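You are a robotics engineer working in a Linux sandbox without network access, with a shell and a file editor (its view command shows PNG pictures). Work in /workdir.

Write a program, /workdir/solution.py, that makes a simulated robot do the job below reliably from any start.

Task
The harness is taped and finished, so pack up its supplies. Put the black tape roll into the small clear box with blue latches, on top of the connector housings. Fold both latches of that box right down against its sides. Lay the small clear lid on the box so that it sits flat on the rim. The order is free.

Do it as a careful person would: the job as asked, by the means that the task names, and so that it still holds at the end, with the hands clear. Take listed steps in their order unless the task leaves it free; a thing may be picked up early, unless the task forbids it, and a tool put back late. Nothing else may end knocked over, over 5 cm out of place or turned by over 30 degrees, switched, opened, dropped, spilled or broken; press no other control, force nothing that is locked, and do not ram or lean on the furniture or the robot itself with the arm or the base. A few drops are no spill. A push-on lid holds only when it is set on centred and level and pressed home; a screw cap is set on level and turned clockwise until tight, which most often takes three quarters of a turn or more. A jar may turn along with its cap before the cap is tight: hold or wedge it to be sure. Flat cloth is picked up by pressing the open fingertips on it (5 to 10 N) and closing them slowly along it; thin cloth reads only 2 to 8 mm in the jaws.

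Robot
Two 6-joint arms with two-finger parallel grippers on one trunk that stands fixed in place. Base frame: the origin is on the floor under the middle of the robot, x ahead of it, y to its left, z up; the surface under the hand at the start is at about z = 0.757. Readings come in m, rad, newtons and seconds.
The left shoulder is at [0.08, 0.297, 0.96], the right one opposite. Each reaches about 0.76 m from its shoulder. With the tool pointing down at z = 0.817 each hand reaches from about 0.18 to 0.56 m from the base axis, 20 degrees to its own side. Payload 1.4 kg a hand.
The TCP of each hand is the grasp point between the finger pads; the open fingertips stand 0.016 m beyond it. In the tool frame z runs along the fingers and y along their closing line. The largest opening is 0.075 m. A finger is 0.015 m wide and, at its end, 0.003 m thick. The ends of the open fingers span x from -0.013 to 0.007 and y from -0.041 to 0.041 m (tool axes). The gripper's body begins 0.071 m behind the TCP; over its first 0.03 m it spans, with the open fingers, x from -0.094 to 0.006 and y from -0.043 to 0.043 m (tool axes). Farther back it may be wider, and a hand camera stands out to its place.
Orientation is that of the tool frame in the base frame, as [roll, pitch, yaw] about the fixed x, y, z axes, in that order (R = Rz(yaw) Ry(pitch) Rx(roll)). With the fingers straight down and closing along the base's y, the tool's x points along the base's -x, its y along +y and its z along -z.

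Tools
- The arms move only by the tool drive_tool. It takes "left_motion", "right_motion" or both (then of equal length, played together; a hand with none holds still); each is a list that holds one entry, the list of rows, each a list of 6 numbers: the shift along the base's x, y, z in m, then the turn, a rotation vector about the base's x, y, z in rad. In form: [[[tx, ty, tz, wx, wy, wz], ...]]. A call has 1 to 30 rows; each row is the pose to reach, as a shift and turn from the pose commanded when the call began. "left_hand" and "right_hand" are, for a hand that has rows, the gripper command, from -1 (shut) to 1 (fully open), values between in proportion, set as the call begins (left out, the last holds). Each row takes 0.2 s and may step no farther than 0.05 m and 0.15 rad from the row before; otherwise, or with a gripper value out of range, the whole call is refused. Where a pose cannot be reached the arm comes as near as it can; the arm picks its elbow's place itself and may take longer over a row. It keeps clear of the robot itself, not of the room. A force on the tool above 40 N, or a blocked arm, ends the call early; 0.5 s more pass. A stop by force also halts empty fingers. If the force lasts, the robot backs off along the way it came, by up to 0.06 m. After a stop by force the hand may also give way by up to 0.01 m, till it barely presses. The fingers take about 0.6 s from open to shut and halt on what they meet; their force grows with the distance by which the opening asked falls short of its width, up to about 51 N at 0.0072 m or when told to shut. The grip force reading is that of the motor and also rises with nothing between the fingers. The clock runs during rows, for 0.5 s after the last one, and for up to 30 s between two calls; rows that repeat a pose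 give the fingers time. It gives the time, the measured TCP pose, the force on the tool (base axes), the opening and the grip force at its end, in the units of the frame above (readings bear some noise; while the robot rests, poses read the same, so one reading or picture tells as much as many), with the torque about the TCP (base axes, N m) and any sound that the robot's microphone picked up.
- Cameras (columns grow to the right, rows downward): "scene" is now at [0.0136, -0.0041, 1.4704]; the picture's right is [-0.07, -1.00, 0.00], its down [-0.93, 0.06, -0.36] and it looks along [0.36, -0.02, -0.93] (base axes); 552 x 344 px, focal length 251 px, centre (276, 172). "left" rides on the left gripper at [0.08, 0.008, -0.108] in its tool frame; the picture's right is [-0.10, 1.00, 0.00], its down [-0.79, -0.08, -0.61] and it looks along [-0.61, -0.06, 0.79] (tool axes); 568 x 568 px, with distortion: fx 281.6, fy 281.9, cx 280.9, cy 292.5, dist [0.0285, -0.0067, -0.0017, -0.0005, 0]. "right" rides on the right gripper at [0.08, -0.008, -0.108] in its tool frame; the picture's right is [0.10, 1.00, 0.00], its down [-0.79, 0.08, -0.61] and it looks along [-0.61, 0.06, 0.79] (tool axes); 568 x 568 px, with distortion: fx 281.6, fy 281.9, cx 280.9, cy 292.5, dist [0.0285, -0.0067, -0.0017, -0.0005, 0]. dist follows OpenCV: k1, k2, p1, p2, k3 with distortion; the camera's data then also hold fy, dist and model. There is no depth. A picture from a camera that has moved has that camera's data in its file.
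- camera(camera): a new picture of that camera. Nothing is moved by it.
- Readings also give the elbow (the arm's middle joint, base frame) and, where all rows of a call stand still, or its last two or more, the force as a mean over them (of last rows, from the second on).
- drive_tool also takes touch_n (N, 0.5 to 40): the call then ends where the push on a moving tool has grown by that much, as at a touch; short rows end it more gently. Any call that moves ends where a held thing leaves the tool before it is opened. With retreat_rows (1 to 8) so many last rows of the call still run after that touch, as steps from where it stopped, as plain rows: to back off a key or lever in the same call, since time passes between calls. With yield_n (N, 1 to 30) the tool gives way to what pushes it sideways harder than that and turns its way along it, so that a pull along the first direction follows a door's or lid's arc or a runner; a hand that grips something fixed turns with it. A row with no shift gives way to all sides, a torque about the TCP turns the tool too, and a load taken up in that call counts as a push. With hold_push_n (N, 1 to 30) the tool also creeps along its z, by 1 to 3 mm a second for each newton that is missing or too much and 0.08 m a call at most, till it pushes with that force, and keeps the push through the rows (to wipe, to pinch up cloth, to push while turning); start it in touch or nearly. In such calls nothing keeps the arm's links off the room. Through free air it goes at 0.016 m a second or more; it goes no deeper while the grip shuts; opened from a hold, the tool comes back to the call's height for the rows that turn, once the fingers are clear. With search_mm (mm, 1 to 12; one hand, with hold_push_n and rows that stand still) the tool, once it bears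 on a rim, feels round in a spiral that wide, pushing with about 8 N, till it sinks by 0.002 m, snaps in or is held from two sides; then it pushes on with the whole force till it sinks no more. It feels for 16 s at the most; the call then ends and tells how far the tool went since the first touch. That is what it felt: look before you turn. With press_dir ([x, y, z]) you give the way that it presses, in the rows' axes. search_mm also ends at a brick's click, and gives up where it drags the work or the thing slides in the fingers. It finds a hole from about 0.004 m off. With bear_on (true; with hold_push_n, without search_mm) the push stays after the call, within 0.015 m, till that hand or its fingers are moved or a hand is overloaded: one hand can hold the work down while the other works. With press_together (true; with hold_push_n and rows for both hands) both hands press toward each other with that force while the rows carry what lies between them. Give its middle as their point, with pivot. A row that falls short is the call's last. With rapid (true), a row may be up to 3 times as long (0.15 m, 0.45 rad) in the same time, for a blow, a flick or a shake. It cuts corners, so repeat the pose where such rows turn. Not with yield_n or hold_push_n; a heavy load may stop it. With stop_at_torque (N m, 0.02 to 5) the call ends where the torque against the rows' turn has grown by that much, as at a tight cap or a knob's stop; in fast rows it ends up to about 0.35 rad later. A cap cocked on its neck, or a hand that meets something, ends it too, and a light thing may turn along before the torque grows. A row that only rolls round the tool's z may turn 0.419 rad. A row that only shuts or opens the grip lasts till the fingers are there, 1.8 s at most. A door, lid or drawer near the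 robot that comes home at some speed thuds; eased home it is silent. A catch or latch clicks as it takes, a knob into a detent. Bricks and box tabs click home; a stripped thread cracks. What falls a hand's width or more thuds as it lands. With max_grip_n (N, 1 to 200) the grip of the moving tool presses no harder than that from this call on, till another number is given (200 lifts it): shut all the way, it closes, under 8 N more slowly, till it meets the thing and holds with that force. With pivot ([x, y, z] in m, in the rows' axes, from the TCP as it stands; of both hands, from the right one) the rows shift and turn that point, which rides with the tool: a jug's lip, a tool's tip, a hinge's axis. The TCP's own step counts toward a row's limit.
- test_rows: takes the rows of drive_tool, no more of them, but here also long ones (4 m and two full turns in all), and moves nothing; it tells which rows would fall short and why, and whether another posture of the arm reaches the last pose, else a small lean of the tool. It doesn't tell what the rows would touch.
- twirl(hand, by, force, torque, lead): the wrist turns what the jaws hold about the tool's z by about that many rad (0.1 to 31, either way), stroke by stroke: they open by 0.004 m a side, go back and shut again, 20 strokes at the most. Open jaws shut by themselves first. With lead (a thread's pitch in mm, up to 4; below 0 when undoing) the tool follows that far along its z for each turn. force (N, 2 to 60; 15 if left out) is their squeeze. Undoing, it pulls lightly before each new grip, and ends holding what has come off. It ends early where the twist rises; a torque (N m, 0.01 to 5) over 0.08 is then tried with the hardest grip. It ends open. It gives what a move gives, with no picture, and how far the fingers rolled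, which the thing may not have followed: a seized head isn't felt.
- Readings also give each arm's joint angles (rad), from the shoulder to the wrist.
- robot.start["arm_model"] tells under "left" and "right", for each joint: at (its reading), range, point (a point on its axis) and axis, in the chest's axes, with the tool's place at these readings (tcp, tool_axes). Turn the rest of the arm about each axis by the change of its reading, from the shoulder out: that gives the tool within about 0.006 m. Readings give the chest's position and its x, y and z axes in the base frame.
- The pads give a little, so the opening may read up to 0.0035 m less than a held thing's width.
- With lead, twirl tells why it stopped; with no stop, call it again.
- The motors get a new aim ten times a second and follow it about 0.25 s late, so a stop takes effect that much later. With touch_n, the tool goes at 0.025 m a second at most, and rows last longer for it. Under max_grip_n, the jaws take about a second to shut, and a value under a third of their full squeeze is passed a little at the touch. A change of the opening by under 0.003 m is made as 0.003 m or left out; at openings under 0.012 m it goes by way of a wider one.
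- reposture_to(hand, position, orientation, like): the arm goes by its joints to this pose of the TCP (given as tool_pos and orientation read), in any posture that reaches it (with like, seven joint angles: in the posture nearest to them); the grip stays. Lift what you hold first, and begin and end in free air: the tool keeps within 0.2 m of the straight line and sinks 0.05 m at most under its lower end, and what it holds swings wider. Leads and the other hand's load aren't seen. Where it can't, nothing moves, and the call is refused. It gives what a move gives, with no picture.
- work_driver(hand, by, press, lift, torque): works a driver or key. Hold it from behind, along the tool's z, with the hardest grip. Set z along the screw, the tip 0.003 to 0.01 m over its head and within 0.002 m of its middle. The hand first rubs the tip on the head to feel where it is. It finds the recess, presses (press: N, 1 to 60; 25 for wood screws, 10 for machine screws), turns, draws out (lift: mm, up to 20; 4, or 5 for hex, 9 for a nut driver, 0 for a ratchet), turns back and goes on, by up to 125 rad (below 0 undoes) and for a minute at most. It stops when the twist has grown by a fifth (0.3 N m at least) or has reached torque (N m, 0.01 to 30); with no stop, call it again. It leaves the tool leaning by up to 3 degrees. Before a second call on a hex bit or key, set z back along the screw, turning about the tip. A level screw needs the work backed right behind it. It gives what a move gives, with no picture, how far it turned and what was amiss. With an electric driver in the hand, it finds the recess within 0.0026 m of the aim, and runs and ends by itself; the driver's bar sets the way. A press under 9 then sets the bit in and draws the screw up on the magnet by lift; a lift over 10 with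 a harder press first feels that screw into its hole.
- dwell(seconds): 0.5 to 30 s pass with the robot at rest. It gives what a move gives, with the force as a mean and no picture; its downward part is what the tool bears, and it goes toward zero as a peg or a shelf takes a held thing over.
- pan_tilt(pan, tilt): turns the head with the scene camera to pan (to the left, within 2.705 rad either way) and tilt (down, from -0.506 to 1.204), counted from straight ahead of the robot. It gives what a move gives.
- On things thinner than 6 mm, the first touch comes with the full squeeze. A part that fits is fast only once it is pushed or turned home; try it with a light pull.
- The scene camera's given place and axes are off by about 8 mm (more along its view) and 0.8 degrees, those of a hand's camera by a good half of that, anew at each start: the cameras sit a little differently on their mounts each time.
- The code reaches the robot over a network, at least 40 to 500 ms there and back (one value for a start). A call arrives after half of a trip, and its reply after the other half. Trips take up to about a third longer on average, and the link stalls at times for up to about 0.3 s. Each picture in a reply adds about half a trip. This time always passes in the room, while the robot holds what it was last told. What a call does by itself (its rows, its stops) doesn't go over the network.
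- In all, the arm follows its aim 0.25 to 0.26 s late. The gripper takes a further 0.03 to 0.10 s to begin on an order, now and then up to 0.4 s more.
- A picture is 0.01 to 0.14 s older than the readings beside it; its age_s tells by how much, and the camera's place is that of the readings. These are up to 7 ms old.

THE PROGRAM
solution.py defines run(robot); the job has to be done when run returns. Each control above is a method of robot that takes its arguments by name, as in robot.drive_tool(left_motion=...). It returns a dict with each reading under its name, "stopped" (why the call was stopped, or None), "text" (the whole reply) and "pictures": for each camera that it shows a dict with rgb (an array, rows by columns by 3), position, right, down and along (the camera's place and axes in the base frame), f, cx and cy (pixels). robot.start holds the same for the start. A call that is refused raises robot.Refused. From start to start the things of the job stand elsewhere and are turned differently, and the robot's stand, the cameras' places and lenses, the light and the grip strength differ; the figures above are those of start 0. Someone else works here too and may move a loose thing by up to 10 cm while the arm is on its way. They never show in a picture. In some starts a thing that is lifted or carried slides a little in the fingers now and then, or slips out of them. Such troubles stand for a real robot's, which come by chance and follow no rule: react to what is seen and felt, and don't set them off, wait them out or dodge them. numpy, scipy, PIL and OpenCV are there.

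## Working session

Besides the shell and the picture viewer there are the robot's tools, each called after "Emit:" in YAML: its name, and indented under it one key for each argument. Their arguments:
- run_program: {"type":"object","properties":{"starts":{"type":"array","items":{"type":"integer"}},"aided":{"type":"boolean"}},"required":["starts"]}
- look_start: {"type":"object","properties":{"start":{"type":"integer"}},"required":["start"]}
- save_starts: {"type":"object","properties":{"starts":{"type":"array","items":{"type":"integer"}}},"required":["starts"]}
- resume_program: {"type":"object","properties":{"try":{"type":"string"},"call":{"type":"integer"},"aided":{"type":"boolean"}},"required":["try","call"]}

Start 0 reads:
time: 0.0
left_tool_pos: [0.3055, 0.248, 1.0034]
left_orientation: [-3.135, -0.002, -3.141]
left_force: [-0.4, 0.3, 0.0]
left_moment: [0.01, 0.02, 0.0]
left_width: 0.075
left_grasp_force: 0.0
left_joint angles: [0.173, 0.087, 0.0, 1.642, 1.414, 1.564, 0.173]
left_elbow: [0.1021, 0.293, 1.2231]
right_tool_pos: [0.2628, -0.0755, 1.0034]
right_orientation: [3.141, 0.004, -3.138]
right_force: [-1.0, -0.9, 0.6]
right_moment: [-0.04, 0.02, 0.0]
right_width: 0.075
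right_grasp_force: 0.0
right_joint angles: [0.74, 0.237, 0.0, 1.464, 1.436, 1.574, 0.737]
right_elbow: [0.121, -0.244, 1.2171]
chest position: [-0.0, -0.0, 0.96]
chest axes: [[1.0, 0.0, 0.0], [0.0, 1.0, 0.0], [0.0, 0.0, 1.0]]
head pan, tilt: [-0.068, 1.201]
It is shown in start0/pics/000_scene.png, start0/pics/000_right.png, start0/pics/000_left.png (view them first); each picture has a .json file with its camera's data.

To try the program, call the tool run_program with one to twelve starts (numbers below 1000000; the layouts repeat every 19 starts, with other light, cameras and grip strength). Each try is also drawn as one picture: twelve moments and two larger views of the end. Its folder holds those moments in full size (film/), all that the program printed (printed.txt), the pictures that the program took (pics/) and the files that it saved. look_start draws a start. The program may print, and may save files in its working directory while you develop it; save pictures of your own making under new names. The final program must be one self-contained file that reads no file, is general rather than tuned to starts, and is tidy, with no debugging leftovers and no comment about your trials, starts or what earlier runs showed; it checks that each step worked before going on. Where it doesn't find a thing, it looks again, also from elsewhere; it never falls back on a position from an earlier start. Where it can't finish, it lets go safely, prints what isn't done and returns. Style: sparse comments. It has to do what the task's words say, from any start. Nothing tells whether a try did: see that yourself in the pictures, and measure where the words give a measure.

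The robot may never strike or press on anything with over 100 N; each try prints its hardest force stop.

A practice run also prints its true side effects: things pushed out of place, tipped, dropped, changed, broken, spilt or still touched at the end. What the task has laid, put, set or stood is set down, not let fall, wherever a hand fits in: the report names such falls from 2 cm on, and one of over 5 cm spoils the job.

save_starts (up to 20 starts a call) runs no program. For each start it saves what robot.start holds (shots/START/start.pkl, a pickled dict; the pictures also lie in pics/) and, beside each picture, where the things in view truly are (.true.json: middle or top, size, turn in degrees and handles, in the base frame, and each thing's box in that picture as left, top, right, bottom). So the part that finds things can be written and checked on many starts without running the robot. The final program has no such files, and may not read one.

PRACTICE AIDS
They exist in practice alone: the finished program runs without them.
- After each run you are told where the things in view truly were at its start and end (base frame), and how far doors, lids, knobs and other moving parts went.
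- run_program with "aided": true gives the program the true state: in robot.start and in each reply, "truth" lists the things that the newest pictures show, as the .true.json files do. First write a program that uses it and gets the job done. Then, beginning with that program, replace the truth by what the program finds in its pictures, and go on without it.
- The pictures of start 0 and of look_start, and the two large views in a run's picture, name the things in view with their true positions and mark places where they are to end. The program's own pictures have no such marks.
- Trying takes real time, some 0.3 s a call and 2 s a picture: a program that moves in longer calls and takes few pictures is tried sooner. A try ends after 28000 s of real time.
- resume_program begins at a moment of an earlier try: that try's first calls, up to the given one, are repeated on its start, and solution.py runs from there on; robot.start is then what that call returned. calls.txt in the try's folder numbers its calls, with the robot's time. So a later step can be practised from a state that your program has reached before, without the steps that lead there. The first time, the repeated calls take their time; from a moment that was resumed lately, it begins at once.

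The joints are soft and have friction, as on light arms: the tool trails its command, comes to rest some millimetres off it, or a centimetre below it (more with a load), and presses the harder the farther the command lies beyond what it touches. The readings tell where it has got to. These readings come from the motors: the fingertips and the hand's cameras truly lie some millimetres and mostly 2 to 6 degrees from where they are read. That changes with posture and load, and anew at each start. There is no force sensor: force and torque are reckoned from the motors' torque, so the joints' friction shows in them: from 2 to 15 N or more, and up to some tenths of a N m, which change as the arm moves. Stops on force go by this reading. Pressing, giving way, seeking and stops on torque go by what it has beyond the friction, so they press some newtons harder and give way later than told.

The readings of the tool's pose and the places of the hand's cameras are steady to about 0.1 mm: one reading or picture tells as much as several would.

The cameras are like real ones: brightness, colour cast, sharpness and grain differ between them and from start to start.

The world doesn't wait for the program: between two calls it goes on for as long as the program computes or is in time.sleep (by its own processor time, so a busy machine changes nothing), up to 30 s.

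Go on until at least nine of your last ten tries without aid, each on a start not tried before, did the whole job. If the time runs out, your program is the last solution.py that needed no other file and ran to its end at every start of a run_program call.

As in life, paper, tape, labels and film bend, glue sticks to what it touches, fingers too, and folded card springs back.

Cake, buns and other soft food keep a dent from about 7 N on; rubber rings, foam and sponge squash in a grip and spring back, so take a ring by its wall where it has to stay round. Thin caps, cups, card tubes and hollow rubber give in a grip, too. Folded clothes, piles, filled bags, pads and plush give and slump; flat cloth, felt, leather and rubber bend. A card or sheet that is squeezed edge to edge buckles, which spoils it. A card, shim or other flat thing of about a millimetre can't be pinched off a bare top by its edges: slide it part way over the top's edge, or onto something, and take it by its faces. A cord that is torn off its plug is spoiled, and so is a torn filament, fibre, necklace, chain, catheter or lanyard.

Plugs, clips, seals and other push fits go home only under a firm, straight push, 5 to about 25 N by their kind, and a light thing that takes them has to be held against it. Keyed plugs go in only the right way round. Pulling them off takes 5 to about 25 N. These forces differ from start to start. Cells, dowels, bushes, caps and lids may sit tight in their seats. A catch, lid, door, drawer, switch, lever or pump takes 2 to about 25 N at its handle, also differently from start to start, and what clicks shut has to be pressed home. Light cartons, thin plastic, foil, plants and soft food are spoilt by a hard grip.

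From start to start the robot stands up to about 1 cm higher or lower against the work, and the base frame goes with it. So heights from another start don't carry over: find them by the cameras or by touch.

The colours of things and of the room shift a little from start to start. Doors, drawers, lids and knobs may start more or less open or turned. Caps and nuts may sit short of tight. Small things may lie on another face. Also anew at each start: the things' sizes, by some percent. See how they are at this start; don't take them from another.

```bash
cd /workdir; ls -laR . | head -50; cat start0/pics/*.json; nproc; free -g; python3 -V; pip list 2>/dev/null
```

```text
.:
total 16
drwxr-xr-x  4 agent agent 4096 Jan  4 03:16 .
drwxr-xr-x 22 root  root  4096 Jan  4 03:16 ..
drwxr-xr-x  2 agent agent 4096 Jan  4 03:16 pics
drwxr-xr-x  3 agent agent 4096 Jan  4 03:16 start0

./pics:
total 8
drwxr-xr-x 2 agent agent 4096 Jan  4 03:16 .
drwxr-xr-x 4 agent agent 4096 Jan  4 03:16 ..

./start0:
total 12
drwxr-xr-x 3 agent agent 4096 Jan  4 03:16 .
drwxr-xr-x 4 agent agent 4096 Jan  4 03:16 ..
drwxr-xr-x 2 agent agent 4096 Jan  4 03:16 pics

./start0/pics:
total 1084
drwxr-xr-x 2 agent agent   4096 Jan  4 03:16 .
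drwxr-xr-x 3 agent agent   4096 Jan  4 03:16 ..
-rw-r--r-- 1 agent agent    280 Jan  1  1970 000_left.json
-rw-r--r-- 1 agent agent 416231 Jan  1  1970 000_left.png
-rw-r--r-- 1 agent agent    279 Jan  1  1970 000_right.json
-rw-r--r-- 1 agent agent 415617 Jan  1  1970 000_right.png
-rw-r--r-- 1 agent agent    198 Jan  1  1970 000_scene.json
-rw-r--r-- 1 agent agent 253918 Jan  1  1970 000_scene.png
{"position": [0.2262, 0.2566, 1.1123], "right": [0.0966, 0.9953, -0.0085], "down": [0.7873, -0.0712, 0.6124], "along": [0.6089, -0.0658, -0.7905], "f": 281.6, "cx": 280.9, "cy": 292.5, "fy": 281.9, "dist": [0.0285, -0.0067, -0.0017, -0.0005, 0], "model": "radial", "age_s": 0.048}{"position": [0.1819, -0.0824, 1.1103], "right": [-0.1018, 0.9948, -0.0022], "down": [0.7838, 0.0816, 0.6157], "along": [0.6127, 0.0609, -0.788], "f": 281.6, "cx": 280.9, "cy": 292.5, "fy": 281.9, "dist": [0.0285, -0.0067, -0.0017, -0.0005, 0], "model": "radial", "age_s": 0.026}{"position": [0.0136, -0.0041, 1.4704], "right": [-0.0688, -0.9976, 0.0], "down": [-0.9298, 0.0641, -0.3624], "along": [0.3615, -0.0249, -0.932], "f": 251.3, "cx": 276.0, "cy": 172.0, "age_s": 0.03}2
               total        used        free      shared  buff/cache   available
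Mem:               3           0           3           0           0           3
Swap:              0           0           0
Python 3.13.15
```

View /workdir/start0/pics/000_scene.png

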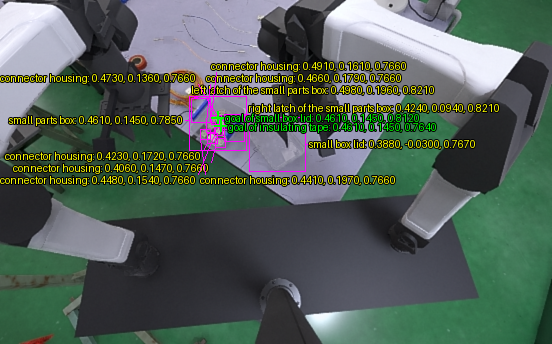

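View /workdir/start0/pics/000_right.png

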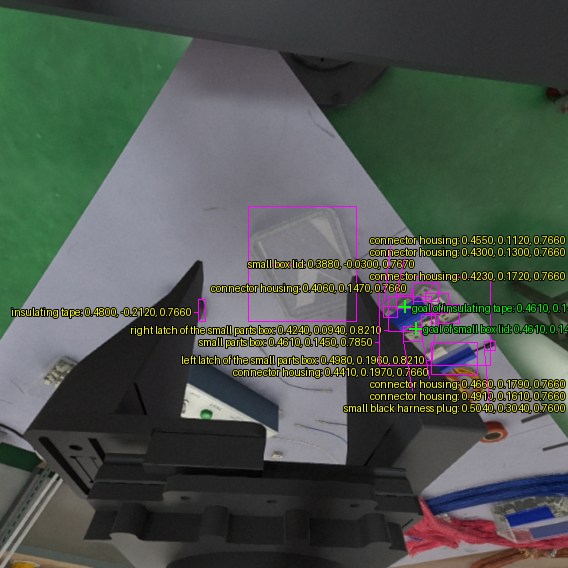

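View /workdir/start0/pics/000_left.png

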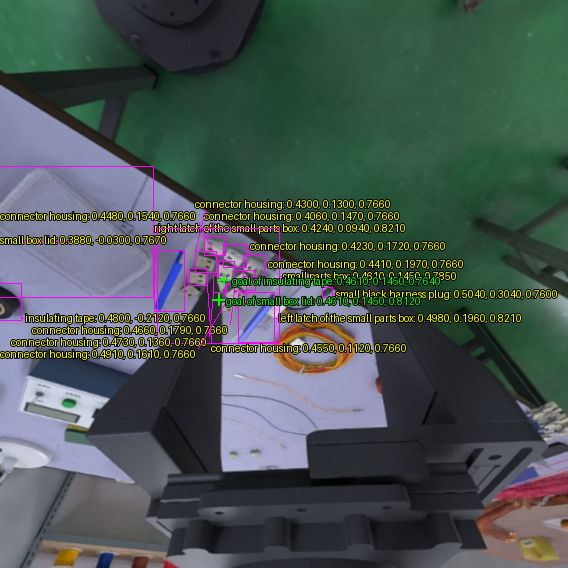

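Emit:
save_starts:
  starts: [0,1,2,3,4,5,6,7,8,9,10,11,12,13,14,15,16,17,18]

```text
shots/0: start.pkl, pics/000_scene.true.json, pics/000_right.true.json, pics/000_left.true.json
shots/1: start.pkl, pics/000_scene.true.json, pics/000_right.true.json, pics/000_left.true.json
shots/2: start.pkl, pics/000_scene.true.json, pics/000_right.true.json, pics/000_left.true.json
shots/3: start.pkl, pics/000_scene.true.json, pics/000_right.true.json, pics/000_left.true.json
shots/4: start.pkl, pics/000_scene.true.json, pics/000_right.true.json, pics/000_left.true.json
shots/5: start.pkl, pics/000_scene.true.json, pics/000_right.true.json, pics/000_left.true.json
shots/6: start.pkl, pics/000_scene.true.json, pics/000_right.true.json, pics/000_left.true.json
shots/7: start.pkl, pics/000_scene.true.json, pics/000_right.true.json, pics/000_left.true.json
shots/8: start.pkl, pics/000_scene.true.json, pics/000_right.true.json, pics/000_left.true.json
shots/9: start.pkl, pics/000_scene.true.json, pics/000_right.true.json, pics/000_left.true.json
shots/10: start.pkl, pics/000_scene.true.json, pics/000_right.true.json, pics/000_left.true.json
shots/11: start.pkl, pics/000_scene.true.json, pics/000_right.true.json, pics/000_left.true.json
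shots/12: start.pkl, pics/000_scene.true.json, pics/000_right.true.json, pics/000_left.true.json
shots/13: start.pkl, pics/000_scene.true.json, pics/000_right.true.json, pics/000_left.true.json
shots/14: start.pkl, pics/000_scene.true.json, pics/000_right.true.json, pics/000_left.true.json
shots/15: start.pkl, pics/000_scene.true.json, pics/000_right.true.json, pics/000_left.true.json
shots/16: start.pkl, pics/000_scene.true.json, pics/000_right.true.json, pics/000_left.true.json
shots/17: start.pkl, pics/000_scene.true.json, pics/000_right.true.json, pics/000_left.true.json
shots/18: start.pkl, pics/000_scene.true.json, pics/000_right.true.json, pics/000_left.true.json
```

```bash
cd /workdir; ls shots/0 shots/0/pics; cat shots/0/pics/000_scene.true.json; echo; cat shots/0/pics/000_left.true.json; echo; python3 -c "
import pickle
d=pickle.load(open('shots/0/start.pkl','rb'))
for k,v in d.items():
    if k=='pictures':
        for c,p in v.items(): print(c,{a:(b if a!='rgb' else b.shape) for a,b in p.items()})
    else: print(k,':',v)
"; python3 -c "
import numpy,scipy,cv2,PIL;print(numpy.__version__,scipy.__version__,cv2.__version__,PIL.__version__)
import importlib
for m in ['matplotlib','torch','sklearn','skimage','mujoco','numba']:
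    try: importlib.import_module(m); print(m,'yes')
    except Exception as e: print(m,'no')
"; which gcc g++ cc
```

```text
shots/0:
pics
start.pkl

shots/0/pics:
000_left.json
000_left.png
000_left.true.json
000_right.json
000_right.png
000_right.true.json
000_scene.json
000_scene.png
000_scene.true.json
{"time_s": 0.0, "things": [{"name": "left latch of the small parts box", "centre": [0.498, 0.196, 0.821], "moves": "turns", "axis": [0.81, -0.59, 0.0], "pivot": [0.498, 0.197, 0.806], "now": 180.0, "shut_open": [0.0, 180.0], "box": [191, 98, 210, 122]}, {"name": "right latch of the small parts box", "centre": [0.424, 0.094, 0.821], "moves": "turns", "axis": [-0.81, 0.59, 0.0], "pivot": [0.423, 0.093, 0.806], "now": 180.0, "shut_open": [0.0, 180.0], "box": [224, 114, 244, 141]}, {"name": "insulating tape", "centre": [0.48, -0.212, 0.766], "size": [0.059, 0.059, 0.018], "yaw": 19.0, "tilt": 0, "foot_top_z": [0.757, 0.775]}, {"name": "small parts box", "centre": [0.461, 0.145, 0.785], "size": [0.115, 0.15, 0.055], "yaw": -126.0, "tilt": 0, "foot_top_z": [0.757, 0.812], "box": [189, 96, 246, 150]}, {"name": "small box lid", "centre": [0.388, -0.03, 0.767], "size": [0.121, 0.156, 0.02], "yaw": 120.0, "tilt": 0, "foot_top_z": [0.757, 0.777], "box": [249, 117, 305, 171]}, {"name": "small box rim", "top": [0.461, 0.145, 0.812], "size": [0.114, 0.15], "yaw": -126.0}, {"name": "connector housing", "centre": [0.423, 0.172, 0.766], "size": [0.02, 0.01, 0.024], "yaw": 141.0, "tilt": 90, "foot_top_z": [0.761, 0.771], "box": [207, 133, 217, 143]}, {"name": "connector housing", "centre": [0.406, 0.147, 0.766], "size": [0.02, 0.01, 0.024], "yaw": 162.0, "tilt": 90, "foot_top_z": [0.761, 0.771], "box": [215, 138, 225, 147]}, {"name": "connector housing", "centre": [0.441, 0.197, 0.766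], "size": [0.02, 0.01, 0.024], "yaw": -125.0, "tilt": 90, "foot_top_z": [0.761, 0.771], "box": [200, 129, 210, 139]}, {"name": "connector housing", "centre": [0.448, 0.154, 0.766], "size": [0.02, 0.01, 0.024], "yaw": -107.0, "tilt": 90, "foot_top_z": [0.761, 0.771], "box": [214, 127, 222, 135]}, {"name": "connector housing", "centre": [0.43, 0.13, 0.766], "size": [0.02, 0.01, 0.024], "yaw": -27.0, "tilt": 90, "foot_top_z": [0.761, 0.771]}, {"name": "connector housing", "centre": [0.466, 0.179, 0.766], "size": [0.02, 0.01, 0.024], "yaw": 123.0, "tilt": 90, "foot_top_z": [0.761, 0.771], "box": [206, 122, 215, 132]}, {"name": "connector housing", "centre": [0.473, 0.136, 0.766], "size": [0.02, 0.01, 0.024], "yaw": -126.0, "tilt": 90, "foot_top_z": [0.761, 0.771], "box": [219, 120, 229, 129]}, {"name": "connector housing", "centre": [0.455, 0.112, 0.766], "size": [0.02, 0.01, 0.024], "yaw": -17.0, "tilt": 90, "foot_top_z": [0.761, 0.771]}, {"name": "connector housing", "centre": [0.491, 0.161, 0.766], "size": [0.02, 0.01, 0.024], "yaw": 32.0, "tilt": 90, "foot_top_z": [0.761, 0.771], "box": [211, 115, 221, 124]}, {"name": "small black harness plug", "centre": [0.504, 0.304, 0.76], "size": [0.015, 0.009, 0.006], "yaw": 137.0, "tilt": 0, "foot_top_z": [0.757, 0.763]}]}
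{"time_s": 0.0, "things": [{"name": "left latch of the small parts box", "centre": [0.498, 0.196, 0.821], "moves": "turns", "axis": [0.81, -0.59, 0.0], "pivot": [0.498, 0.197, 0.806], "now": 180.0, "shut_open": [0.0, 180.0], "box": [238, 292, 274, 342]}, {"name": "right latch of the small parts box", "centre": [0.424, 0.094, 0.821], "moves": "turns", "axis": [-0.81, 0.59, 0.0], "pivot": [0.423, 0.093, 0.806], "now": 180.0, "shut_open": [0.0, 180.0], "box": [154, 250, 184, 311]}, {"name": "insulating tape", "centre": [0.48, -0.212, 0.766], "size": [0.059, 0.059, 0.018], "yaw": 19.0, "tilt": 0, "foot_top_z": [0.757, 0.775], "box": [-10, 283, 21, 320]}, {"name": "small parts box", "centre": [0.461, 0.145, 0.785], "size": [0.115, 0.15, 0.055], "yaw": -126.0, "tilt": 0, "foot_top_z": [0.757, 0.812], "box": [157, 228, 279, 343]}, {"name": "small box lid", "centre": [0.388, -0.03, 0.767], "size": [0.121, 0.156, 0.02], "yaw": 120.0, "tilt": 0, "foot_top_z": [0.757, 0.777], "box": [-11, 166, 153, 297]}, {"name": "small box rim", "top": [0.461, 0.145, 0.812], "size": [0.114, 0.15], "yaw": -126.0}, {"name": "connector housing", "centre": [0.423, 0.172, 0.766], "size": [0.02, 0.01, 0.024], "yaw": 141.0, "tilt": 90, "foot_top_z": [0.761, 0.771], "box": [223, 244, 246, 267]}, {"name": "connector housing", "centre": [0.406, 0.147, 0.766], "size": [0.02, 0.01, 0.024], "yaw": 162.0, "tilt": 90, "foot_top_z": [0.761, 0.771], "box": [204, 236, 225, 255]}, {"name": "connector housing", "centre": [0.441, 0.197, 0.766], "size": [0.02, 0.01, 0.024], "yaw": -125.0, "tilt": 90, "foot_top_z": [0.761, 0.771], "box": [243, 255, 264, 276]}, {"name": "connector housing", "centre": [0.448, 0.154, 0.766], "size": [0.02, 0.01, 0.024], "yaw": -107.0, "tilt": 90, "foot_top_z": [0.761, 0.771], "box": [218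, 261, 234, 280]}, {"name": "connector housing", "centre": [0.43, 0.13, 0.766], "size": [0.02, 0.01, 0.024], "yaw": -27.0, "tilt": 90, "foot_top_z": [0.761, 0.771], "box": [195, 251, 216, 272]}, {"name": "connector housing", "centre": [0.466, 0.179, 0.766], "size": [0.02, 0.01, 0.024], "yaw": 123.0, "tilt": 90, "foot_top_z": [0.761, 0.771], "box": [234, 270, 255, 290]}, {"name": "connector housing", "centre": [0.473, 0.136, 0.766], "size": [0.02, 0.01, 0.024], "yaw": -126.0, "tilt": 90, "foot_top_z": [0.761, 0.771], "box": [213, 275, 226, 292]}, {"name": "connector housing", "centre": [0.455, 0.112, 0.766], "size": [0.02, 0.01, 0.024], "yaw": -17.0, "tilt": 90, "foot_top_z": [0.761, 0.771], "box": [189, 268, 207, 285]}, {"name": "connector housing", "centre": [0.491, 0.161, 0.766], "size": [0.02, 0.01, 0.024], "yaw": 32.0, "tilt": 90, "foot_top_z": [0.761, 0.771], "box": [225, 284, 246, 303]}, {"name": "small black harness plug", "centre": [0.504, 0.304, 0.76], "size": [0.015, 0.009, 0.006], "yaw": 137.0, "tilt": 0, "foot_top_z": [0.757, 0.763], "box": [322, 287, 332, 297]}]}
stopped : None
text : time: 0.0
left_tool_pos: [0.3055, 0.248, 1.0034]
left_orientation: [-3.135, -0.002, -3.141]
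left_force: [-0.4, 0.3, 0.0]
left_moment: [0.01, 0.02, 0.0]
left_width: 0.075
left_grasp_force: 0.0
left_joint angles: [0.173, 0.087, 0.0, 1.642, 1.414, 1.564, 0.173]
left_elbow: [0.1021, 0.293, 1.2231]
right_tool_pos: [0.2628, -0.0755, 1.0034]
right_orientation: [3.141, 0.004, -3.138]
right_force: [-1.0, -0.9, 0.6]
right_moment: [-0.04, 0.02, 0.0]
right_width: 0.075
right_grasp_force: 0.0
right_joint angles: [0.74, 0.237, 0.0, 1.464, 1.436, 1.574, 0.737]
right_elbow: [0.121, -0.244, 1.2171]
chest position: [-0.0, -0.0, 0.96]
chest axes: [[1.0, 0.0, 0.0], [0.0, 1.0, 0.0], [0.0, 0.0, 1.0]]
head pan, tilt: [-0.068, 1.201]
time : 0.0
left_tool_pos : [0.3055, 0.248, 1.0034]
left_orientation : [-3.135, -0.002, -3.141]
left_force : [-0.4, 0.3, 0.0]
left_moment : [0.01, 0.02, 0.0]
left_width : 0.075
left_grasp_force : 0.0
left_joint angles : [0.173, 0.087, 0.0, 1.642, 1.414, 1.564, 0.173]
left_elbow : [0.1021, 0.293, 1.2231]
right_tool_pos : [0.2628, -0.0755, 1.0034]
right_orientation : [3.141, 0.004, -3.138]
right_force : [-1.0, -0.9, 0.6]
right_moment : [-0.04, 0.02, 0.0]
right_width : 0.075
right_grasp_force : 0.0
right_joint angles : [0.74, 0.237, 0.0, 1.464, 1.436, 1.574, 0.737]
right_elbow : [0.121, -0.244, 1.2171]
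chest position : [-0.0, -0.0, 0.96]
chest axes : [[1.0, 0.0, 0.0], [0.0, 1.0, 0.0], [0.0, 0.0, 1.0]]
head pan, tilt : [-0.068, 1.201]
scene {'position': array([ 0.0136, -0.0041,  1.4704]), 'right': array([-0.0688, -0.9976,  0.    ]), 'down': array([-0.9298,  0.0641, -0.3624]), 'along': array([ 0.3615, -0.0249, -0.932 ]), 'f': 251.3, 'cx': 276.0, 'cy': 172.0, 'age_s': 0.03, 'rgb': (344, 552, 3)}
right {'position': array([ 0.1819, -0.0824,  1.1103]), 'right': array([-0.1018,  0.9948, -0.0022]), 'down': array([0.7838, 0.0816, 0.6157]), 'along': array([ 0.6127,  0.0609, -0.788 ]), 'f': 281.6, 'cx': 280.9, 'cy': 292.5, 'fy': 281.9, 'dist': array([ 0.0285, -0.0067, -0.0017, -0.0005,  0.    ]), 'model': 'radial', 'age_s': 0.026, 'rgb': (568, 568, 3)}
left {'position': array([0.2262, 0.2566, 1.1123]), 'right': array([ 0.0966,  0.9953, -0.0085]), 'down': array([ 0.7873, -0.0712,  0.6124]), 'along': array([ 0.6089, -0.0658, -0.7905]), 'f': 281.6, 'cx': 280.9, 'cy': 292.5, 'fy': 281.9, 'dist': array([ 0.0285, -0.0067, -0.0017, -0.0005,  0.    ]), 'model': 'radial', 'age_s': 0.048, 'rgb': (568, 568, 3)}
arm_model : {'left': {'at': [0.17296, 0.08674, 0.0, 1.64183, 1.41319, 1.56364, 0.17314], 'range': [[-2.58309, 3.01942], [-1.53589, 2.05949], [0.0, 0.0], [0.03491, 3.05433], [-1.53589, 1.53589], [0.03491, 3.10669], [-2.05949, 2.05949]], 'point': [[0.06, 0.3, -0.0409], [0.0797, 0.2965, 0.0], [0.0797, 0.2965, 0.0], [0.1022, 0.2926, 0.263], [0.3498, 0.2493, 0.2838], [0.3887, 0.2425, 0.2098], [0.3498, 0.2491, 0.1745]], 'axis': [[0.0, 0.0, -1.0], [0.1722, 0.9851, 0.0], [0.0, 0.0, 0.0], [0.1722, 0.9851, 0.0], [0.1722, 0.9851, 0.0], [0.9851, -0.1722, -0.0002], [0.0014, 0.007, 1.0]], 'slides': [False, False, False, False, False, False, False], 'tcp': [0.3056, 0.2482, 0.0436], 'tool_axes': [[-1.0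, -0.0002, 0.0014], [-0.0002, 1.0, -0.007], [-0.0014, -0.007, -1.0]]}, 'right': {'at': [0.74019, 0.23806, 0.0, 1.46416, 1.43693, 1.57376, 0.7367], 'range': [[-2.58309, 3.01942], [-1.53589, 2.05949], [0.0, 0.0], [0.03491, 3.05433], [-1.53589, 1.53589], [0.03491, 3.10669], [-2.05949, 2.05949]], 'point': [[0.06, -0.3, -0.0409], [0.0748, -0.2865, 0.0], [0.0748, -0.2865, 0.0], [0.1207, -0.2445, 0.2566], [0.3059, -0.0754, 0.2839], [0.3352, -0.0486, 0.21], [0.3061, -0.0753, 0.1746]], 'axis': [[0.0, 0.0, 1.0], [-0.6744, 0.7383, 0.0], [0.0, 0.0, 0.0], [-0.6744, 0.7383, 0.0], [-0.6744, 0.7383, 0.0], [-0.7383, -0.6744, -0.0025], [0.0038, -0.0005, -1.0]], 'slides': [False, False, False, False, False, False, False], 'tcp': [0.2626, -0.0755, 0.0435], 'tool_axes': [[-1.0, -0.0035, -0.0038], [-0.0035, 1.0, -0.0005], [0.0038, -0.0005, -1.0]]}}
2.3.5 1.16.1 4.12.0 12.3.0
matplotlib no
torch no
sklearn no
skimage no
mujoco yes
numba nowhich: no gcc in (/usr/local/sbin:/usr/local/bin:/usr/sbin:/usr/bin:/sbin:/bin)
which: no g++ in (/usr/local/sbin:/usr/local/bin:/usr/sbin:/usr/bin:/sbin:/bin)
which: no cc in (/usr/local/sbin:/usr/local/bin:/usr/sbin:/usr/bin:/sbin:/bin)
```

```bash
cd /workdir; mkdir -p dev; cat > dev/tab.py <<'E'
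import json,glob,pickle
for s in range(19):
    th={}
    for c in ['scene','left','right']:
        for t in json.load(open(f'shots/{s}/pics/000_{c}.true.json'))['things']:
            th.setdefault(t['name'],t)
    d=pickle.load(open(f'shots/{s}/start.pkl','rb'))
    print('---',s,d['left_tool_pos'],d['right_tool_pos'],d['head pan, tilt'], d['left_orientation'], d['right_orientation'])
    for n,t in th.items():
        if 'housing' in n or 'rim' in n: continue
        print('  ',n[:18].ljust(18),{k:v for k,v in t.items() if k not in('name','box','moves','shut_open')})
E
python3 dev/tab.py
```

```text
--- 0 [0.3055, 0.248, 1.0034] [0.2628, -0.0755, 1.0034] [-0.068, 1.201] [-3.135, -0.002, -3.141] [3.141, 0.004, -3.138]
   left latch of the  {'centre': [0.498, 0.196, 0.821], 'axis': [0.81, -0.59, 0.0], 'pivot': [0.498, 0.197, 0.806], 'now': 180.0}
   right latch of the {'centre': [0.424, 0.094, 0.821], 'axis': [-0.81, 0.59, 0.0], 'pivot': [0.423, 0.093, 0.806], 'now': 180.0}
   insulating tape    {'centre': [0.48, -0.212, 0.766], 'size': [0.059, 0.059, 0.018], 'yaw': 19.0, 'tilt': 0, 'foot_top_z': [0.757, 0.775]}
   small parts box    {'centre': [0.461, 0.145, 0.785], 'size': [0.115, 0.15, 0.055], 'yaw': -126.0, 'tilt': 0, 'foot_top_z': [0.757, 0.812]}
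   small box lid      {'centre': [0.388, -0.03, 0.767], 'size': [0.121, 0.156, 0.02], 'yaw': 120.0, 'tilt': 0, 'foot_top_z': [0.757, 0.777]}
   small black harnes {'centre': [0.504, 0.304, 0.76], 'size': [0.015, 0.009, 0.006], 'yaw': 137.0, 'tilt': 0, 'foot_top_z': [0.757, 0.763]}
--- 1 [0.3152, 0.3301, 1.0077] [0.2682, -0.0465, 1.0085] [0.215, 1.033] [-3.136, 0.012, 3.131] [3.131, -0.002, -3.14]
   left latch of the  {'centre': [0.555, 0.182, 0.825], 'axis': [-0.32, -0.95, 0.0], 'pivot': [0.556, 0.182, 0.81], 'now': 180.0}
   right latch of the {'centre': [0.436, 0.222, 0.825], 'axis': [0.32, 0.95, 0.0], 'pivot': [0.435, 0.223, 0.81], 'now': 180.0}
   insulating tape    {'centre': [0.665, -0.026, 0.77], 'size': [0.059, 0.059, 0.018], 'yaw': 11.0, 'tilt': 0, 'foot_top_z': [0.761, 0.779]}
   small parts box    {'centre': [0.495, 0.202, 0.789], 'size': [0.115, 0.15, 0.055], 'yaw': 161.0, 'tilt': 0, 'foot_top_z': [0.761, 0.816]}
   small box lid      {'centre': [0.339, 0.052, 0.771], 'size': [0.121, 0.156, 0.02], 'yaw': 57.0, 'tilt': 0, 'foot_top_z': [0.761, 0.781]}
   small black harnes {'centre': [0.546, 0.379, 0.764], 'size': [0.014, 0.008, 0.005], 'yaw': 136.0, 'tilt': 0, 'foot_top_z': [0.761, 0.766]}
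--- 2 [0.2814, 0.1786, 1.0028] [0.2669, -0.0525, 1.0031] [-0.227, 1.169] [-3.135, 0.004, 3.138] [3.131, -0.002, -3.14]
   left latch of the  {'centre': [0.535, 0.155, 0.82], 'axis': [0.77, -0.64, 0.0], 'pivot': [0.536, 0.156, 0.806], 'now': 180.0}
   right latch of the {'centre': [0.455, 0.057, 0.82], 'axis': [-0.77, 0.64, 0.0], 'pivot': [0.455, 0.057, 0.806], 'now': 180.0}
   insulating tape    {'centre': [0.474, -0.172, 0.765], 'size': [0.058, 0.058, 0.018], 'yaw': 116.0, 'tilt': 0, 'foot_top_z': [0.757, 0.774]}
   small parts box    {'centre': [0.495, 0.106, 0.784], 'size': [0.115, 0.15, 0.055], 'yaw': -129.0, 'tilt': 0, 'foot_top_z': [0.757, 0.812]}
   small box lid      {'centre': [0.326, -0.115, 0.767], 'size': [0.121, 0.156, 0.02], 'yaw': 142.0, 'tilt': 0, 'foot_top_z': [0.757, 0.777]}
--- 3 [0.2749, 0.1882, 1.0149] [0.257, -0.0889, 1.0154] [0.241, 1.018] [-3.135, -0.002, 3.14] [3.131, -0.001, -3.14]
   left latch of the  {'centre': [0.605, 0.087, 0.833], 'axis': [-0.3, -0.95, 0.0], 'pivot': [0.606, 0.086, 0.818], 'now': 180.0}
   right latch of the {'centre': [0.485, 0.124, 0.833], 'axis': [0.3, 0.95, 0.0], 'pivot': [0.484, 0.124, 0.818], 'now': 180.0}
   insulating tape    {'centre': [0.638, -0.168, 0.778], 'size': [0.062, 0.062, 0.019], 'yaw': -126.0, 'tilt': 0, 'foot_top_z': [0.769, 0.788]}
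   small parts box    {'centre': [0.545, 0.105, 0.796], 'size': [0.115, 0.15, 0.055], 'yaw': 163.0, 'tilt': 0, 'foot_top_z': [0.769, 0.824]}
   small box lid      {'centre': [0.357, -0.04, 0.779], 'size': [0.121, 0.156, 0.02], 'yaw': 84.0, 'tilt': 0, 'foot_top_z': [0.769, 0.789]}
--- 4 [0.2896, 0.165, 1.012] [0.3051, -0.1355, 1.0119] [-0.284, 1.173] [-3.137, 0.004, 3.14] [-3.14, 0.004, -3.136]
   left latch of the  {'centre': [0.481, 0.146, 0.829], 'axis': [0.91, 0.42, 0.0], 'pivot': [0.48, 0.147, 0.814], 'now': 180.0}
   right latch of the {'centre': [0.533, 0.031, 0.829], 'axis': [-0.91, -0.42, 0.0], 'pivot': [0.533, 0.03, 0.814], 'now': 180.0}
   insulating tape    {'centre': [0.54, -0.1, 0.775], 'size': [0.059, 0.059, 0.018], 'yaw': -14.0, 'tilt': 0, 'foot_top_z': [0.766, 0.784]}
   small parts box    {'centre': [0.507, 0.088, 0.793], 'size': [0.115, 0.15, 0.055], 'yaw': -65.0, 'tilt': 0, 'foot_top_z': [0.765, 0.821]}
   small box lid      {'centre': [0.396, -0.247, 0.775], 'size': [0.121, 0.156, 0.02], 'yaw': 168.0, 'tilt': 0, 'foot_top_z': [0.765, 0.785]}
--- 5 [0.2511, 0.105, 1.0131] [0.2536, -0.1024, 1.0121] [-0.229, 1.112] [-3.135, -0.002, 3.14] [-3.138, 0.003, -3.136]
   left latch of the  {'centre': [0.561, 0.076, 0.83], 'axis': [0.85, -0.53, 0.0], 'pivot': [0.562, 0.076, 0.816], 'now': 180.0}
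   right latch of the {'centre': [0.495, -0.031, 0.83], 'axis': [-0.85, 0.53, 0.0], 'pivot': [0.494, -0.032, 0.816], 'now': 180.0}
   insulating tape    {'centre': [0.586, -0.164, 0.775], 'size': [0.057, 0.057, 0.018], 'yaw': 111.0, 'tilt': 0, 'foot_top_z': [0.767, 0.784]}
   small parts box    {'centre': [0.528, 0.022, 0.794], 'size': [0.115, 0.15, 0.055], 'yaw': -122.0, 'tilt': 0, 'foot_top_z': [0.767, 0.822]}
   small box lid      {'centre': [0.415, -0.149, 0.777], 'size': [0.121, 0.156, 0.02], 'yaw': 133.0, 'tilt': 0, 'foot_top_z': [0.767, 0.787]}
   grey lead terminal {'centre': [0.519, -0.213, 0.768], 'size': [0.007, 0.003, 0.026], 'yaw': 166.0, 'tilt': 90, 'foot_top_z': [0.767, 0.77]}
--- 6 [0.2693, 0.0292, 0.9982] [0.3178, -0.233, 0.9964] [-0.464, 1.183] [-3.131, -0.005, 3.136] [3.14, -0.001, 3.142]
   left latch of the  {'centre': [0.558, -0.036, 0.814], 'axis': [0.62, -0.79, 0.0], 'pivot': [0.559, -0.036, 0.799], 'now': 180.0}
   right latch of the {'centre': [0.459, -0.114, 0.814], 'axis': [-0.62, 0.79, 0.0], 'pivot': [0.458, -0.114, 0.799], 'now': 180.0}
   insulating tape    {'centre': [0.43, -0.342, 0.759], 'size': [0.061, 0.061, 0.019], 'yaw': 21.0, 'tilt': 0, 'foot_top_z': [0.75, 0.769]}
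   small parts box    {'centre': [0.508, -0.075, 0.778], 'size': [0.115, 0.15, 0.055], 'yaw': -142.0, 'tilt': 0, 'foot_top_z': [0.75, 0.805]}
   small box lid      {'centre': [0.354, -0.142, 0.76], 'size': [0.121, 0.156, 0.02], 'yaw': -49.0, 'tilt': 0, 'foot_top_z': [0.75, 0.77]}
   grey lead terminal {'centre': [0.496, -0.312, 0.752], 'size': [0.007, 0.003, 0.026], 'yaw': 159.0, 'tilt': 90, 'foot_top_z': [0.75, 0.753]}
--- 7 [0.2587, 0.087, 1.002] [0.3033, -0.148, 1.005] [-0.565, 0.913] [-3.131, 0.0, -3.14] [3.136, 0.021, -3.141]
   left latch of the  {'centre': [0.632, -0.07, 0.819], 'axis': [-0.6, -0.8, 0.0], 'pivot': [0.633, -0.071, 0.804], 'now': 180.0}
   right latch of the {'centre': [0.531, 0.005, 0.819], 'axis': [0.6, 0.8, 0.0], 'pivot': [0.53, 0.006, 0.804], 'now': 180.0}
   insulating tape    {'centre': [0.591, -0.216, 0.764], 'size': [0.058, 0.058, 0.018], 'yaw': 13.0, 'tilt': 0, 'foot_top_z': [0.755, 0.773]}
   small parts box    {'centre': [0.582, -0.033, 0.783], 'size': [0.115, 0.15, 0.055], 'yaw': 143.0, 'tilt': 0, 'foot_top_z': [0.755, 0.81]}
   small box lid      {'centre': [0.342, -0.174, 0.765], 'size': [0.121, 0.156, 0.02], 'yaw': 113.0, 'tilt': 0, 'foot_top_z': [0.755, 0.775]}
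   grey lead terminal {'centre': [0.516, -0.263, 0.757], 'size': [0.007, 0.003, 0.026], 'yaw': 160.0, 'tilt': 90, 'foot_top_z': [0.755, 0.758]}
   grey lead          {'centre': [0.611, -0.169, 0.756], 'corners': [[0.521, -0.251, 0.757], [0.693, -0.083, 0.757], [0.693, -0.083, 0.757], [0.521, -0.251, 0.757]], 'top_z': 0.757}
--- 8 [0.3082, 0.1304, 0.9977] [0.2927, -0.1578, 0.997] [-0.157, 1.042] [3.138, 0.005, 3.14] [3.133, 0.0, -3.14]
   left latch of the  {'centre': [0.626, 0.016, 0.815], 'axis': [-0.36, -0.93, 0.0], 'pivot': [0.627, 0.015, 0.8], 'now': 180.0}
   right latch of the {'centre': [0.509, 0.061, 0.815], 'axis': [0.36, 0.93, 0.0], 'pivot': [0.508, 0.062, 0.8], 'now': 180.0}
   insulating tape    {'centre': [0.502, -0.226, 0.76], 'size': [0.057, 0.057, 0.018], 'yaw': 122.0, 'tilt': 0, 'foot_top_z': [0.751, 0.769]}
   small parts box    {'centre': [0.567, 0.039, 0.779], 'size': [0.115, 0.15, 0.055], 'yaw': 159.0, 'tilt': 0, 'foot_top_z': [0.751, 0.806]}
   small box lid      {'centre': [0.378, -0.139, 0.761], 'size': [0.121, 0.156, 0.02], 'yaw': -53.0, 'tilt': 0, 'foot_top_z': [0.751, 0.771]}
   6-way harness conn {'centre': [0.573, 0.184, 0.756], 'size': [0.021, 0.029, 0.01], 'yaw': -130.0, 'tilt': 0, 'foot_top_z': [0.751, 0.761]}
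   small black harnes {'centre': [0.549, 0.267, 0.754], 'size': [0.014, 0.008, 0.005], 'yaw': 135.0, 'tilt': 0, 'foot_top_z': [0.751, 0.757]}
--- 9 [0.2726, 0.4483, 1.0018] [0.2844, -0.1741, 1.0034] [-0.169, 0.895] [3.128, 0.002, -3.136] [3.136, 0.0, 3.142]
   left latch of the  {'centre': [0.529, 0.062, 0.821], 'axis': [0.92, -0.38, 0.0], 'pivot': [0.53, 0.063, 0.806], 'now': 180.0}
   right latch of the {'centre': [0.481, -0.054, 0.821], 'axis': [-0.92, 0.38, 0.0], 'pivot': [0.481, -0.055, 0.806], 'now': 180.0}
   insulating tape    {'centre': [0.581, -0.181, 0.768], 'size': [0.063, 0.063, 0.019], 'yaw': 152.0, 'tilt': 3, 'foot_top_z': [0.757, 0.78]}
   small parts box    {'centre': [0.505, 0.004, 0.785], 'size': [0.115, 0.15, 0.055], 'yaw': -113.0, 'tilt': 0, 'foot_top_z': [0.757, 0.812]}
   small box lid      {'centre': [0.362, -0.182, 0.767], 'size': [0.121, 0.156, 0.02], 'yaw': -137.0, 'tilt': 0, 'foot_top_z': [0.757, 0.777]}
   grey lead terminal {'centre': [0.542, -0.237, 0.759], 'size': [0.007, 0.003, 0.026], 'yaw': 166.0, 'tilt': 91, 'foot_top_z': [0.757, 0.761]}
--- 10 [0.2247, 0.4993, 1.0008] [0.271, -0.0275, 1.0034] [0.059, 0.956] [3.131, -0.003, -3.138] [3.131, -0.002, -3.14]
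   left latch of the  {'centre': [0.472, 0.183, 0.82], 'axis': [0.92, -0.39, 0.0], 'pivot': [0.473, 0.183, 0.805], 'now': 180.0}
   right latch of the {'centre': [0.423, 0.067, 0.82], 'axis': [-0.92, 0.39, 0.0], 'pivot': [0.423, 0.066, 0.805], 'now': 180.0}
   insulating tape    {'centre': [0.626, 0.014, 0.766], 'size': [0.062, 0.062, 0.019], 'yaw': 121.0, 'tilt': 0, 'foot_top_z': [0.756, 0.775]}
   small parts box    {'centre': [0.448, 0.125, 0.784], 'size': [0.115, 0.15, 0.055], 'yaw': -113.0, 'tilt': 0, 'foot_top_z': [0.756, 0.811]}
   small box lid      {'centre': [0.346, -0.06, 0.766], 'size': [0.121, 0.156, 0.02], 'yaw': 24.0, 'tilt': 0, 'foot_top_z': [0.756, 0.776]}
--- 11 [0.2889, 0.165, 1.0145] [0.2585, -0.0878, 1.0151] [0.143, 1.119] [-3.136, -0.002, 3.138] [3.14, 0.004, -3.138]
   left latch of the  {'centre': [0.505, 0.083, 0.832], 'axis': [0.33, -0.94, 0.0], 'pivot': [0.506, 0.084, 0.817], 'now': 180.0}
   right latch of the {'centre': [0.386, 0.042, 0.832], 'axis': [-0.33, 0.94, 0.0], 'pivot': [0.385, 0.042, 0.817], 'now': 180.0}
   insulating tape    {'centre': [0.552, -0.168, 0.779], 'size': [0.062, 0.062, 0.019], 'yaw': -31.0, 'tilt': 2, 'foot_top_z': [0.768, 0.79]}
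   small parts box    {'centre': [0.446, 0.063, 0.796], 'size': [0.115, 0.15, 0.055], 'yaw': -161.0, 'tilt': 0, 'foot_top_z': [0.768, 0.823]}
   small box lid      {'centre': [0.421, -0.238, 0.778], 'size': [0.121, 0.156, 0.02], 'yaw': 43.0, 'tilt': 0, 'foot_top_z': [0.768, 0.788]}
--- 12 [0.2605, 0.4621, 0.9971] [0.3007, -0.1502, 1.0241] [-0.302, 0.958] [3.129, 0.0, -3.14] [3.124, 0.017, 3.141]
   left latch of the  {'centre': [0.5, 0.098, 0.816], 'axis': [0.89, 0.46, 0.0], 'pivot': [0.499, 0.099, 0.802], 'now': 180.0}
   right latch of the {'centre': [0.558, -0.014, 0.816], 'axis': [-0.89, -0.46, 0.0], 'pivot': [0.559, -0.014, 0.802], 'now': 180.0}
   insulating tape    {'centre': [0.644, -0.121, 0.763], 'size': [0.065, 0.065, 0.02], 'yaw': -42.0, 'tilt': 0, 'foot_top_z': [0.753, 0.773]}
   small parts box    {'centre': [0.529, 0.042, 0.78], 'size': [0.115, 0.15, 0.055], 'yaw': -62.0, 'tilt': 0, 'foot_top_z': [0.753, 0.808]}
   small box lid      {'centre': [0.329, -0.186, 0.763], 'size': [0.121, 0.156, 0.02], 'yaw': 16.0, 'tilt': 0, 'foot_top_z': [0.753, 0.773]}
   grey lead terminal {'centre': [0.537, -0.179, 0.754], 'size': [0.007, 0.003, 0.026], 'yaw': 166.0, 'tilt': 90, 'foot_top_z': [0.753, 0.756]}
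   tester power switc {'centre': [0.647, -0.226, 0.83], 'axis': [0.7, 0.72, 0.0], 'pivot': [0.65, -0.23, 0.818], 'now': -22.0}
   small black harnes {'centre': [0.545, 0.293, 0.755], 'size': [0.013, 0.008, 0.005], 'yaw': 132.0, 'tilt': 0, 'foot_top_z': [0.753, 0.758]}
--- 13 [0.244, 0.4837, 1.0045] [0.2606, -0.0773, 1.005] [0.012, 1.087] [3.128, -0.005, -3.14] [3.138, -0.003, -3.14]
   left latch of the  {'centre': [0.524, 0.163, 0.823], 'axis': [0.92, -0.39, 0.0], 'pivot': [0.525, 0.164, 0.808], 'now': 180.0}
   right latch of the {'centre': [0.476, 0.047, 0.823], 'axis': [-0.92, 0.39, 0.0], 'pivot': [0.475, 0.046, 0.808], 'now': 180.0}
   insulating tape    {'centre': [0.705, -0.119, 0.769], 'size': [0.063, 0.063, 0.019], 'yaw': -23.0, 'tilt': 0, 'foot_top_z': [0.759, 0.778]}
   small parts box    {'centre': [0.5, 0.105, 0.787], 'size': [0.115, 0.15, 0.055], 'yaw': -113.0, 'tilt': 0, 'foot_top_z': [0.759, 0.814]}
   small box lid      {'centre': [0.46, -0.168, 0.769], 'size': [0.121, 0.156, 0.02], 'yaw': -164.0, 'tilt': 0, 'foot_top_z': [0.759, 0.779]}
--- 14 [0.2921, 0.1643, 1.0114] [0.2598, -0.0842, 1.0112] [-0.374, 0.862] [3.138, 0.005, 3.14] [-3.142, 0.003, -3.136]
   left latch of the  {'centre': [0.621, 0.1, 0.828], 'axis': [0.74, -0.67, 0.0], 'pivot': [0.621, 0.101, 0.814], 'now': 180.0}
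   right latch of the {'centre': [0.536, 0.007, 0.828], 'axis': [-0.74, 0.67, 0.0], 'pivot': [0.536, 0.006, 0.814], 'now': 180.0}
   insulating tape    {'centre': [0.673, -0.061, 0.776], 'size': [0.064, 0.064, 0.02], 'yaw': 31.0, 'tilt': 2, 'foot_top_z': [0.765, 0.787]}
   small parts box    {'centre': [0.578, 0.053, 0.792], 'size': [0.115, 0.15, 0.055], 'yaw': -132.0, 'tilt': 0, 'foot_top_z': [0.765, 0.82]}
   small box lid      {'centre': [0.369, -0.139, 0.775], 'size': [0.121, 0.156, 0.02], 'yaw': 168.0, 'tilt': 0, 'foot_top_z': [0.765, 0.785]}
   6-way harness conn {'centre': [0.604, 0.193, 0.77], 'size': [0.02, 0.029, 0.009], 'yaw': -133.0, 'tilt': 0, 'foot_top_z': [0.765, 0.774]}
   small black harnes {'centre': [0.584, 0.277, 0.768], 'size': [0.014, 0.008, 0.005], 'yaw': 133.0, 'tilt': 0, 'foot_top_z': [0.765, 0.77]}
--- 15 [0.2967, 0.1523, 1.013] [0.2524, -0.1048, 1.0132] [-0.195, 1.096] [3.132, -0.002, 3.138] [-3.14, 0.003, -3.136]
   left latch of the  {'centre': [0.569, 0.083, 0.831], 'axis': [0.6, -0.8, 0.0], 'pivot': [0.57, 0.084, 0.816], 'now': 180.0}
   right latch of the {'centre': [0.468, 0.008, 0.831], 'axis': [-0.6, 0.8, 0.0], 'pivot': [0.468, 0.007, 0.816], 'now': 180.0}
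   insulating tape    {'centre': [0.623, -0.057, 0.777], 'size': [0.063, 0.063, 0.019], 'yaw': 24.0, 'tilt': 0, 'foot_top_z': [0.767, 0.787]}
   small parts box    {'centre': [0.519, 0.046, 0.795], 'size': [0.115, 0.15, 0.055], 'yaw': -143.0, 'tilt': 0, 'foot_top_z': [0.767, 0.822]}
   small box lid      {'centre': [0.371, -0.065, 0.777], 'size': [0.121, 0.156, 0.02], 'yaw': 131.0, 'tilt': 0, 'foot_top_z': [0.767, 0.787]}
--- 16 [0.2427, 0.4859, 1.0153] [0.2644, -0.0638, 1.0149] [0.162, 1.028] [3.129, 0.0, -3.14] [3.136, -0.004, -3.14]
   left latch of the  {'centre': [0.499, 0.181, 0.832], 'axis': [0.99, -0.1, 0.0], 'pivot': [0.499, 0.182, 0.817], 'now': 180.0}
   right latch of the {'centre': [0.486, 0.055, 0.832], 'axis': [-0.99, 0.1, 0.0], 'pivot': [0.486, 0.054, 0.817], 'now': 180.0}
   insulating tape    {'centre': [0.518, -0.238, 0.778], 'size': [0.065, 0.065, 0.02], 'yaw': 71.0, 'tilt': 0, 'foot_top_z': [0.769, 0.788]}
   small parts box    {'centre': [0.492, 0.118, 0.796], 'size': [0.115, 0.15, 0.055], 'yaw': -96.0, 'tilt': 0, 'foot_top_z': [0.768, 0.823]}
   small box lid      {'centre': [0.381, -0.135, 0.778], 'size': [0.121, 0.156, 0.02], 'yaw': 80.0, 'tilt': 0, 'foot_top_z': [0.768, 0.788]}
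--- 17 [0.307, 0.1312, 1.0072] [0.2958, -0.1521, 1.0062] [-0.031, 1.117] [-3.134, 0.004, 3.138] [3.135, -0.004, -3.14]
   left latch of the  {'centre': [0.527, 0.065, 0.824], 'axis': [0.59, -0.8, 0.0], 'pivot': [0.528, 0.066, 0.809], 'now': 180.0}
   right latch of the {'centre': [0.426, -0.01, 0.824], 'axis': [-0.59, 0.8, 0.0], 'pivot': [0.425, -0.01, 0.809], 'now': 180.0}
   insulating tape    {'centre': [0.424, -0.313, 0.77], 'size': [0.062, 0.062, 0.019], 'yaw': -138.0, 'tilt': 0, 'foot_top_z': [0.76, 0.779]}
   small parts box    {'centre': [0.477, 0.028, 0.788], 'size': [0.115, 0.15, 0.055], 'yaw': -144.0, 'tilt': 0, 'foot_top_z': [0.76, 0.815]}
   small box lid      {'centre': [0.339, -0.19, 0.77], 'size': [0.121, 0.156, 0.02], 'yaw': -37.0, 'tilt': 0, 'foot_top_z': [0.76, 0.78]}
--- 18 [0.27, 0.0436, 1.0025] [0.2563, -0.2136, 1.0337] [-0.211, 1.065] [3.141, 0.009, 3.138] [3.138, -0.002, 3.138]
   left latch of the  {'centre': [0.54, -0.047, 0.819], 'axis': [0.91, -0.42, 0.0], 'pivot': [0.54, -0.046, 0.804], 'now': 180.0}
   right latch of the {'centre': [0.487, -0.162, 0.819], 'axis': [-0.91, 0.42, 0.0], 'pivot': [0.487, -0.163, 0.804], 'now': 180.0}
   insulating tape    {'centre': [0.475, -0.31, 0.765], 'size': [0.063, 0.063, 0.019], 'yaw': 72.0, 'tilt': 0, 'foot_top_z': [0.755, 0.775]}
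   small parts box    {'centre': [0.514, -0.105, 0.783], 'size': [0.115, 0.15, 0.055], 'yaw': -115.0, 'tilt': 0, 'foot_top_z': [0.755, 0.81]}
   small box lid      {'centre': [0.317, -0.24, 0.765], 'size': [0.121, 0.156, 0.02], 'yaw': 16.0, 'tilt': 0, 'foot_top_z': [0.755, 0.775]}
```

```bash
cd /workdir; cat > dev/mont.py <<'E'
import sys,cv2,numpy as np
def mont(files,out,cols,scale=1.0,crop=None,label=True):
    ims=[]
    for f in files:
        im=cv2.imread(f) if isinstance(f,str) else f
        if crop: im=im[crop[1]:crop[3],crop[0]:crop[2]]
        im=cv2.resize(im,None,fx=scale,fy=scale,interpolation=cv2.INTER_CUBIC if scale>1 else cv2.INTER_AREA)
        if label and isinstance(f,str): cv2.putText(im,f[-32:],(3,12),0,0.4,(0,255,255),1)
        ims.append(im)
    h=max(i.shape[0] for i in ims);w=max(i.shape[1] for i in ims)
    rows=(len(ims)+cols-1)//cols
    M=np.zeros((rows*h,cols*w,3),np.uint8)
    for k,i in enumerate(ims): M[k//cols*h:k//cols*h+i.shape[0],k%cols*w:k%cols*w+i.shape[1]]=i
    cv2.imwrite(out,M)
if __name__=='__main__':
    mont(sys.argv[4:],sys.argv[1],int(sys.argv[2]),float(sys.argv[3]))
E
python3 dev/mont.py dev/a.png 3 1 shots/{0,1,2,3,4,5,6,7,8}/pics/000_scene.png
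python3 dev/mont.py dev/b.png 2 1.6 shots/0/pics/000_{left,right}.png
```

```text
(no output)
```

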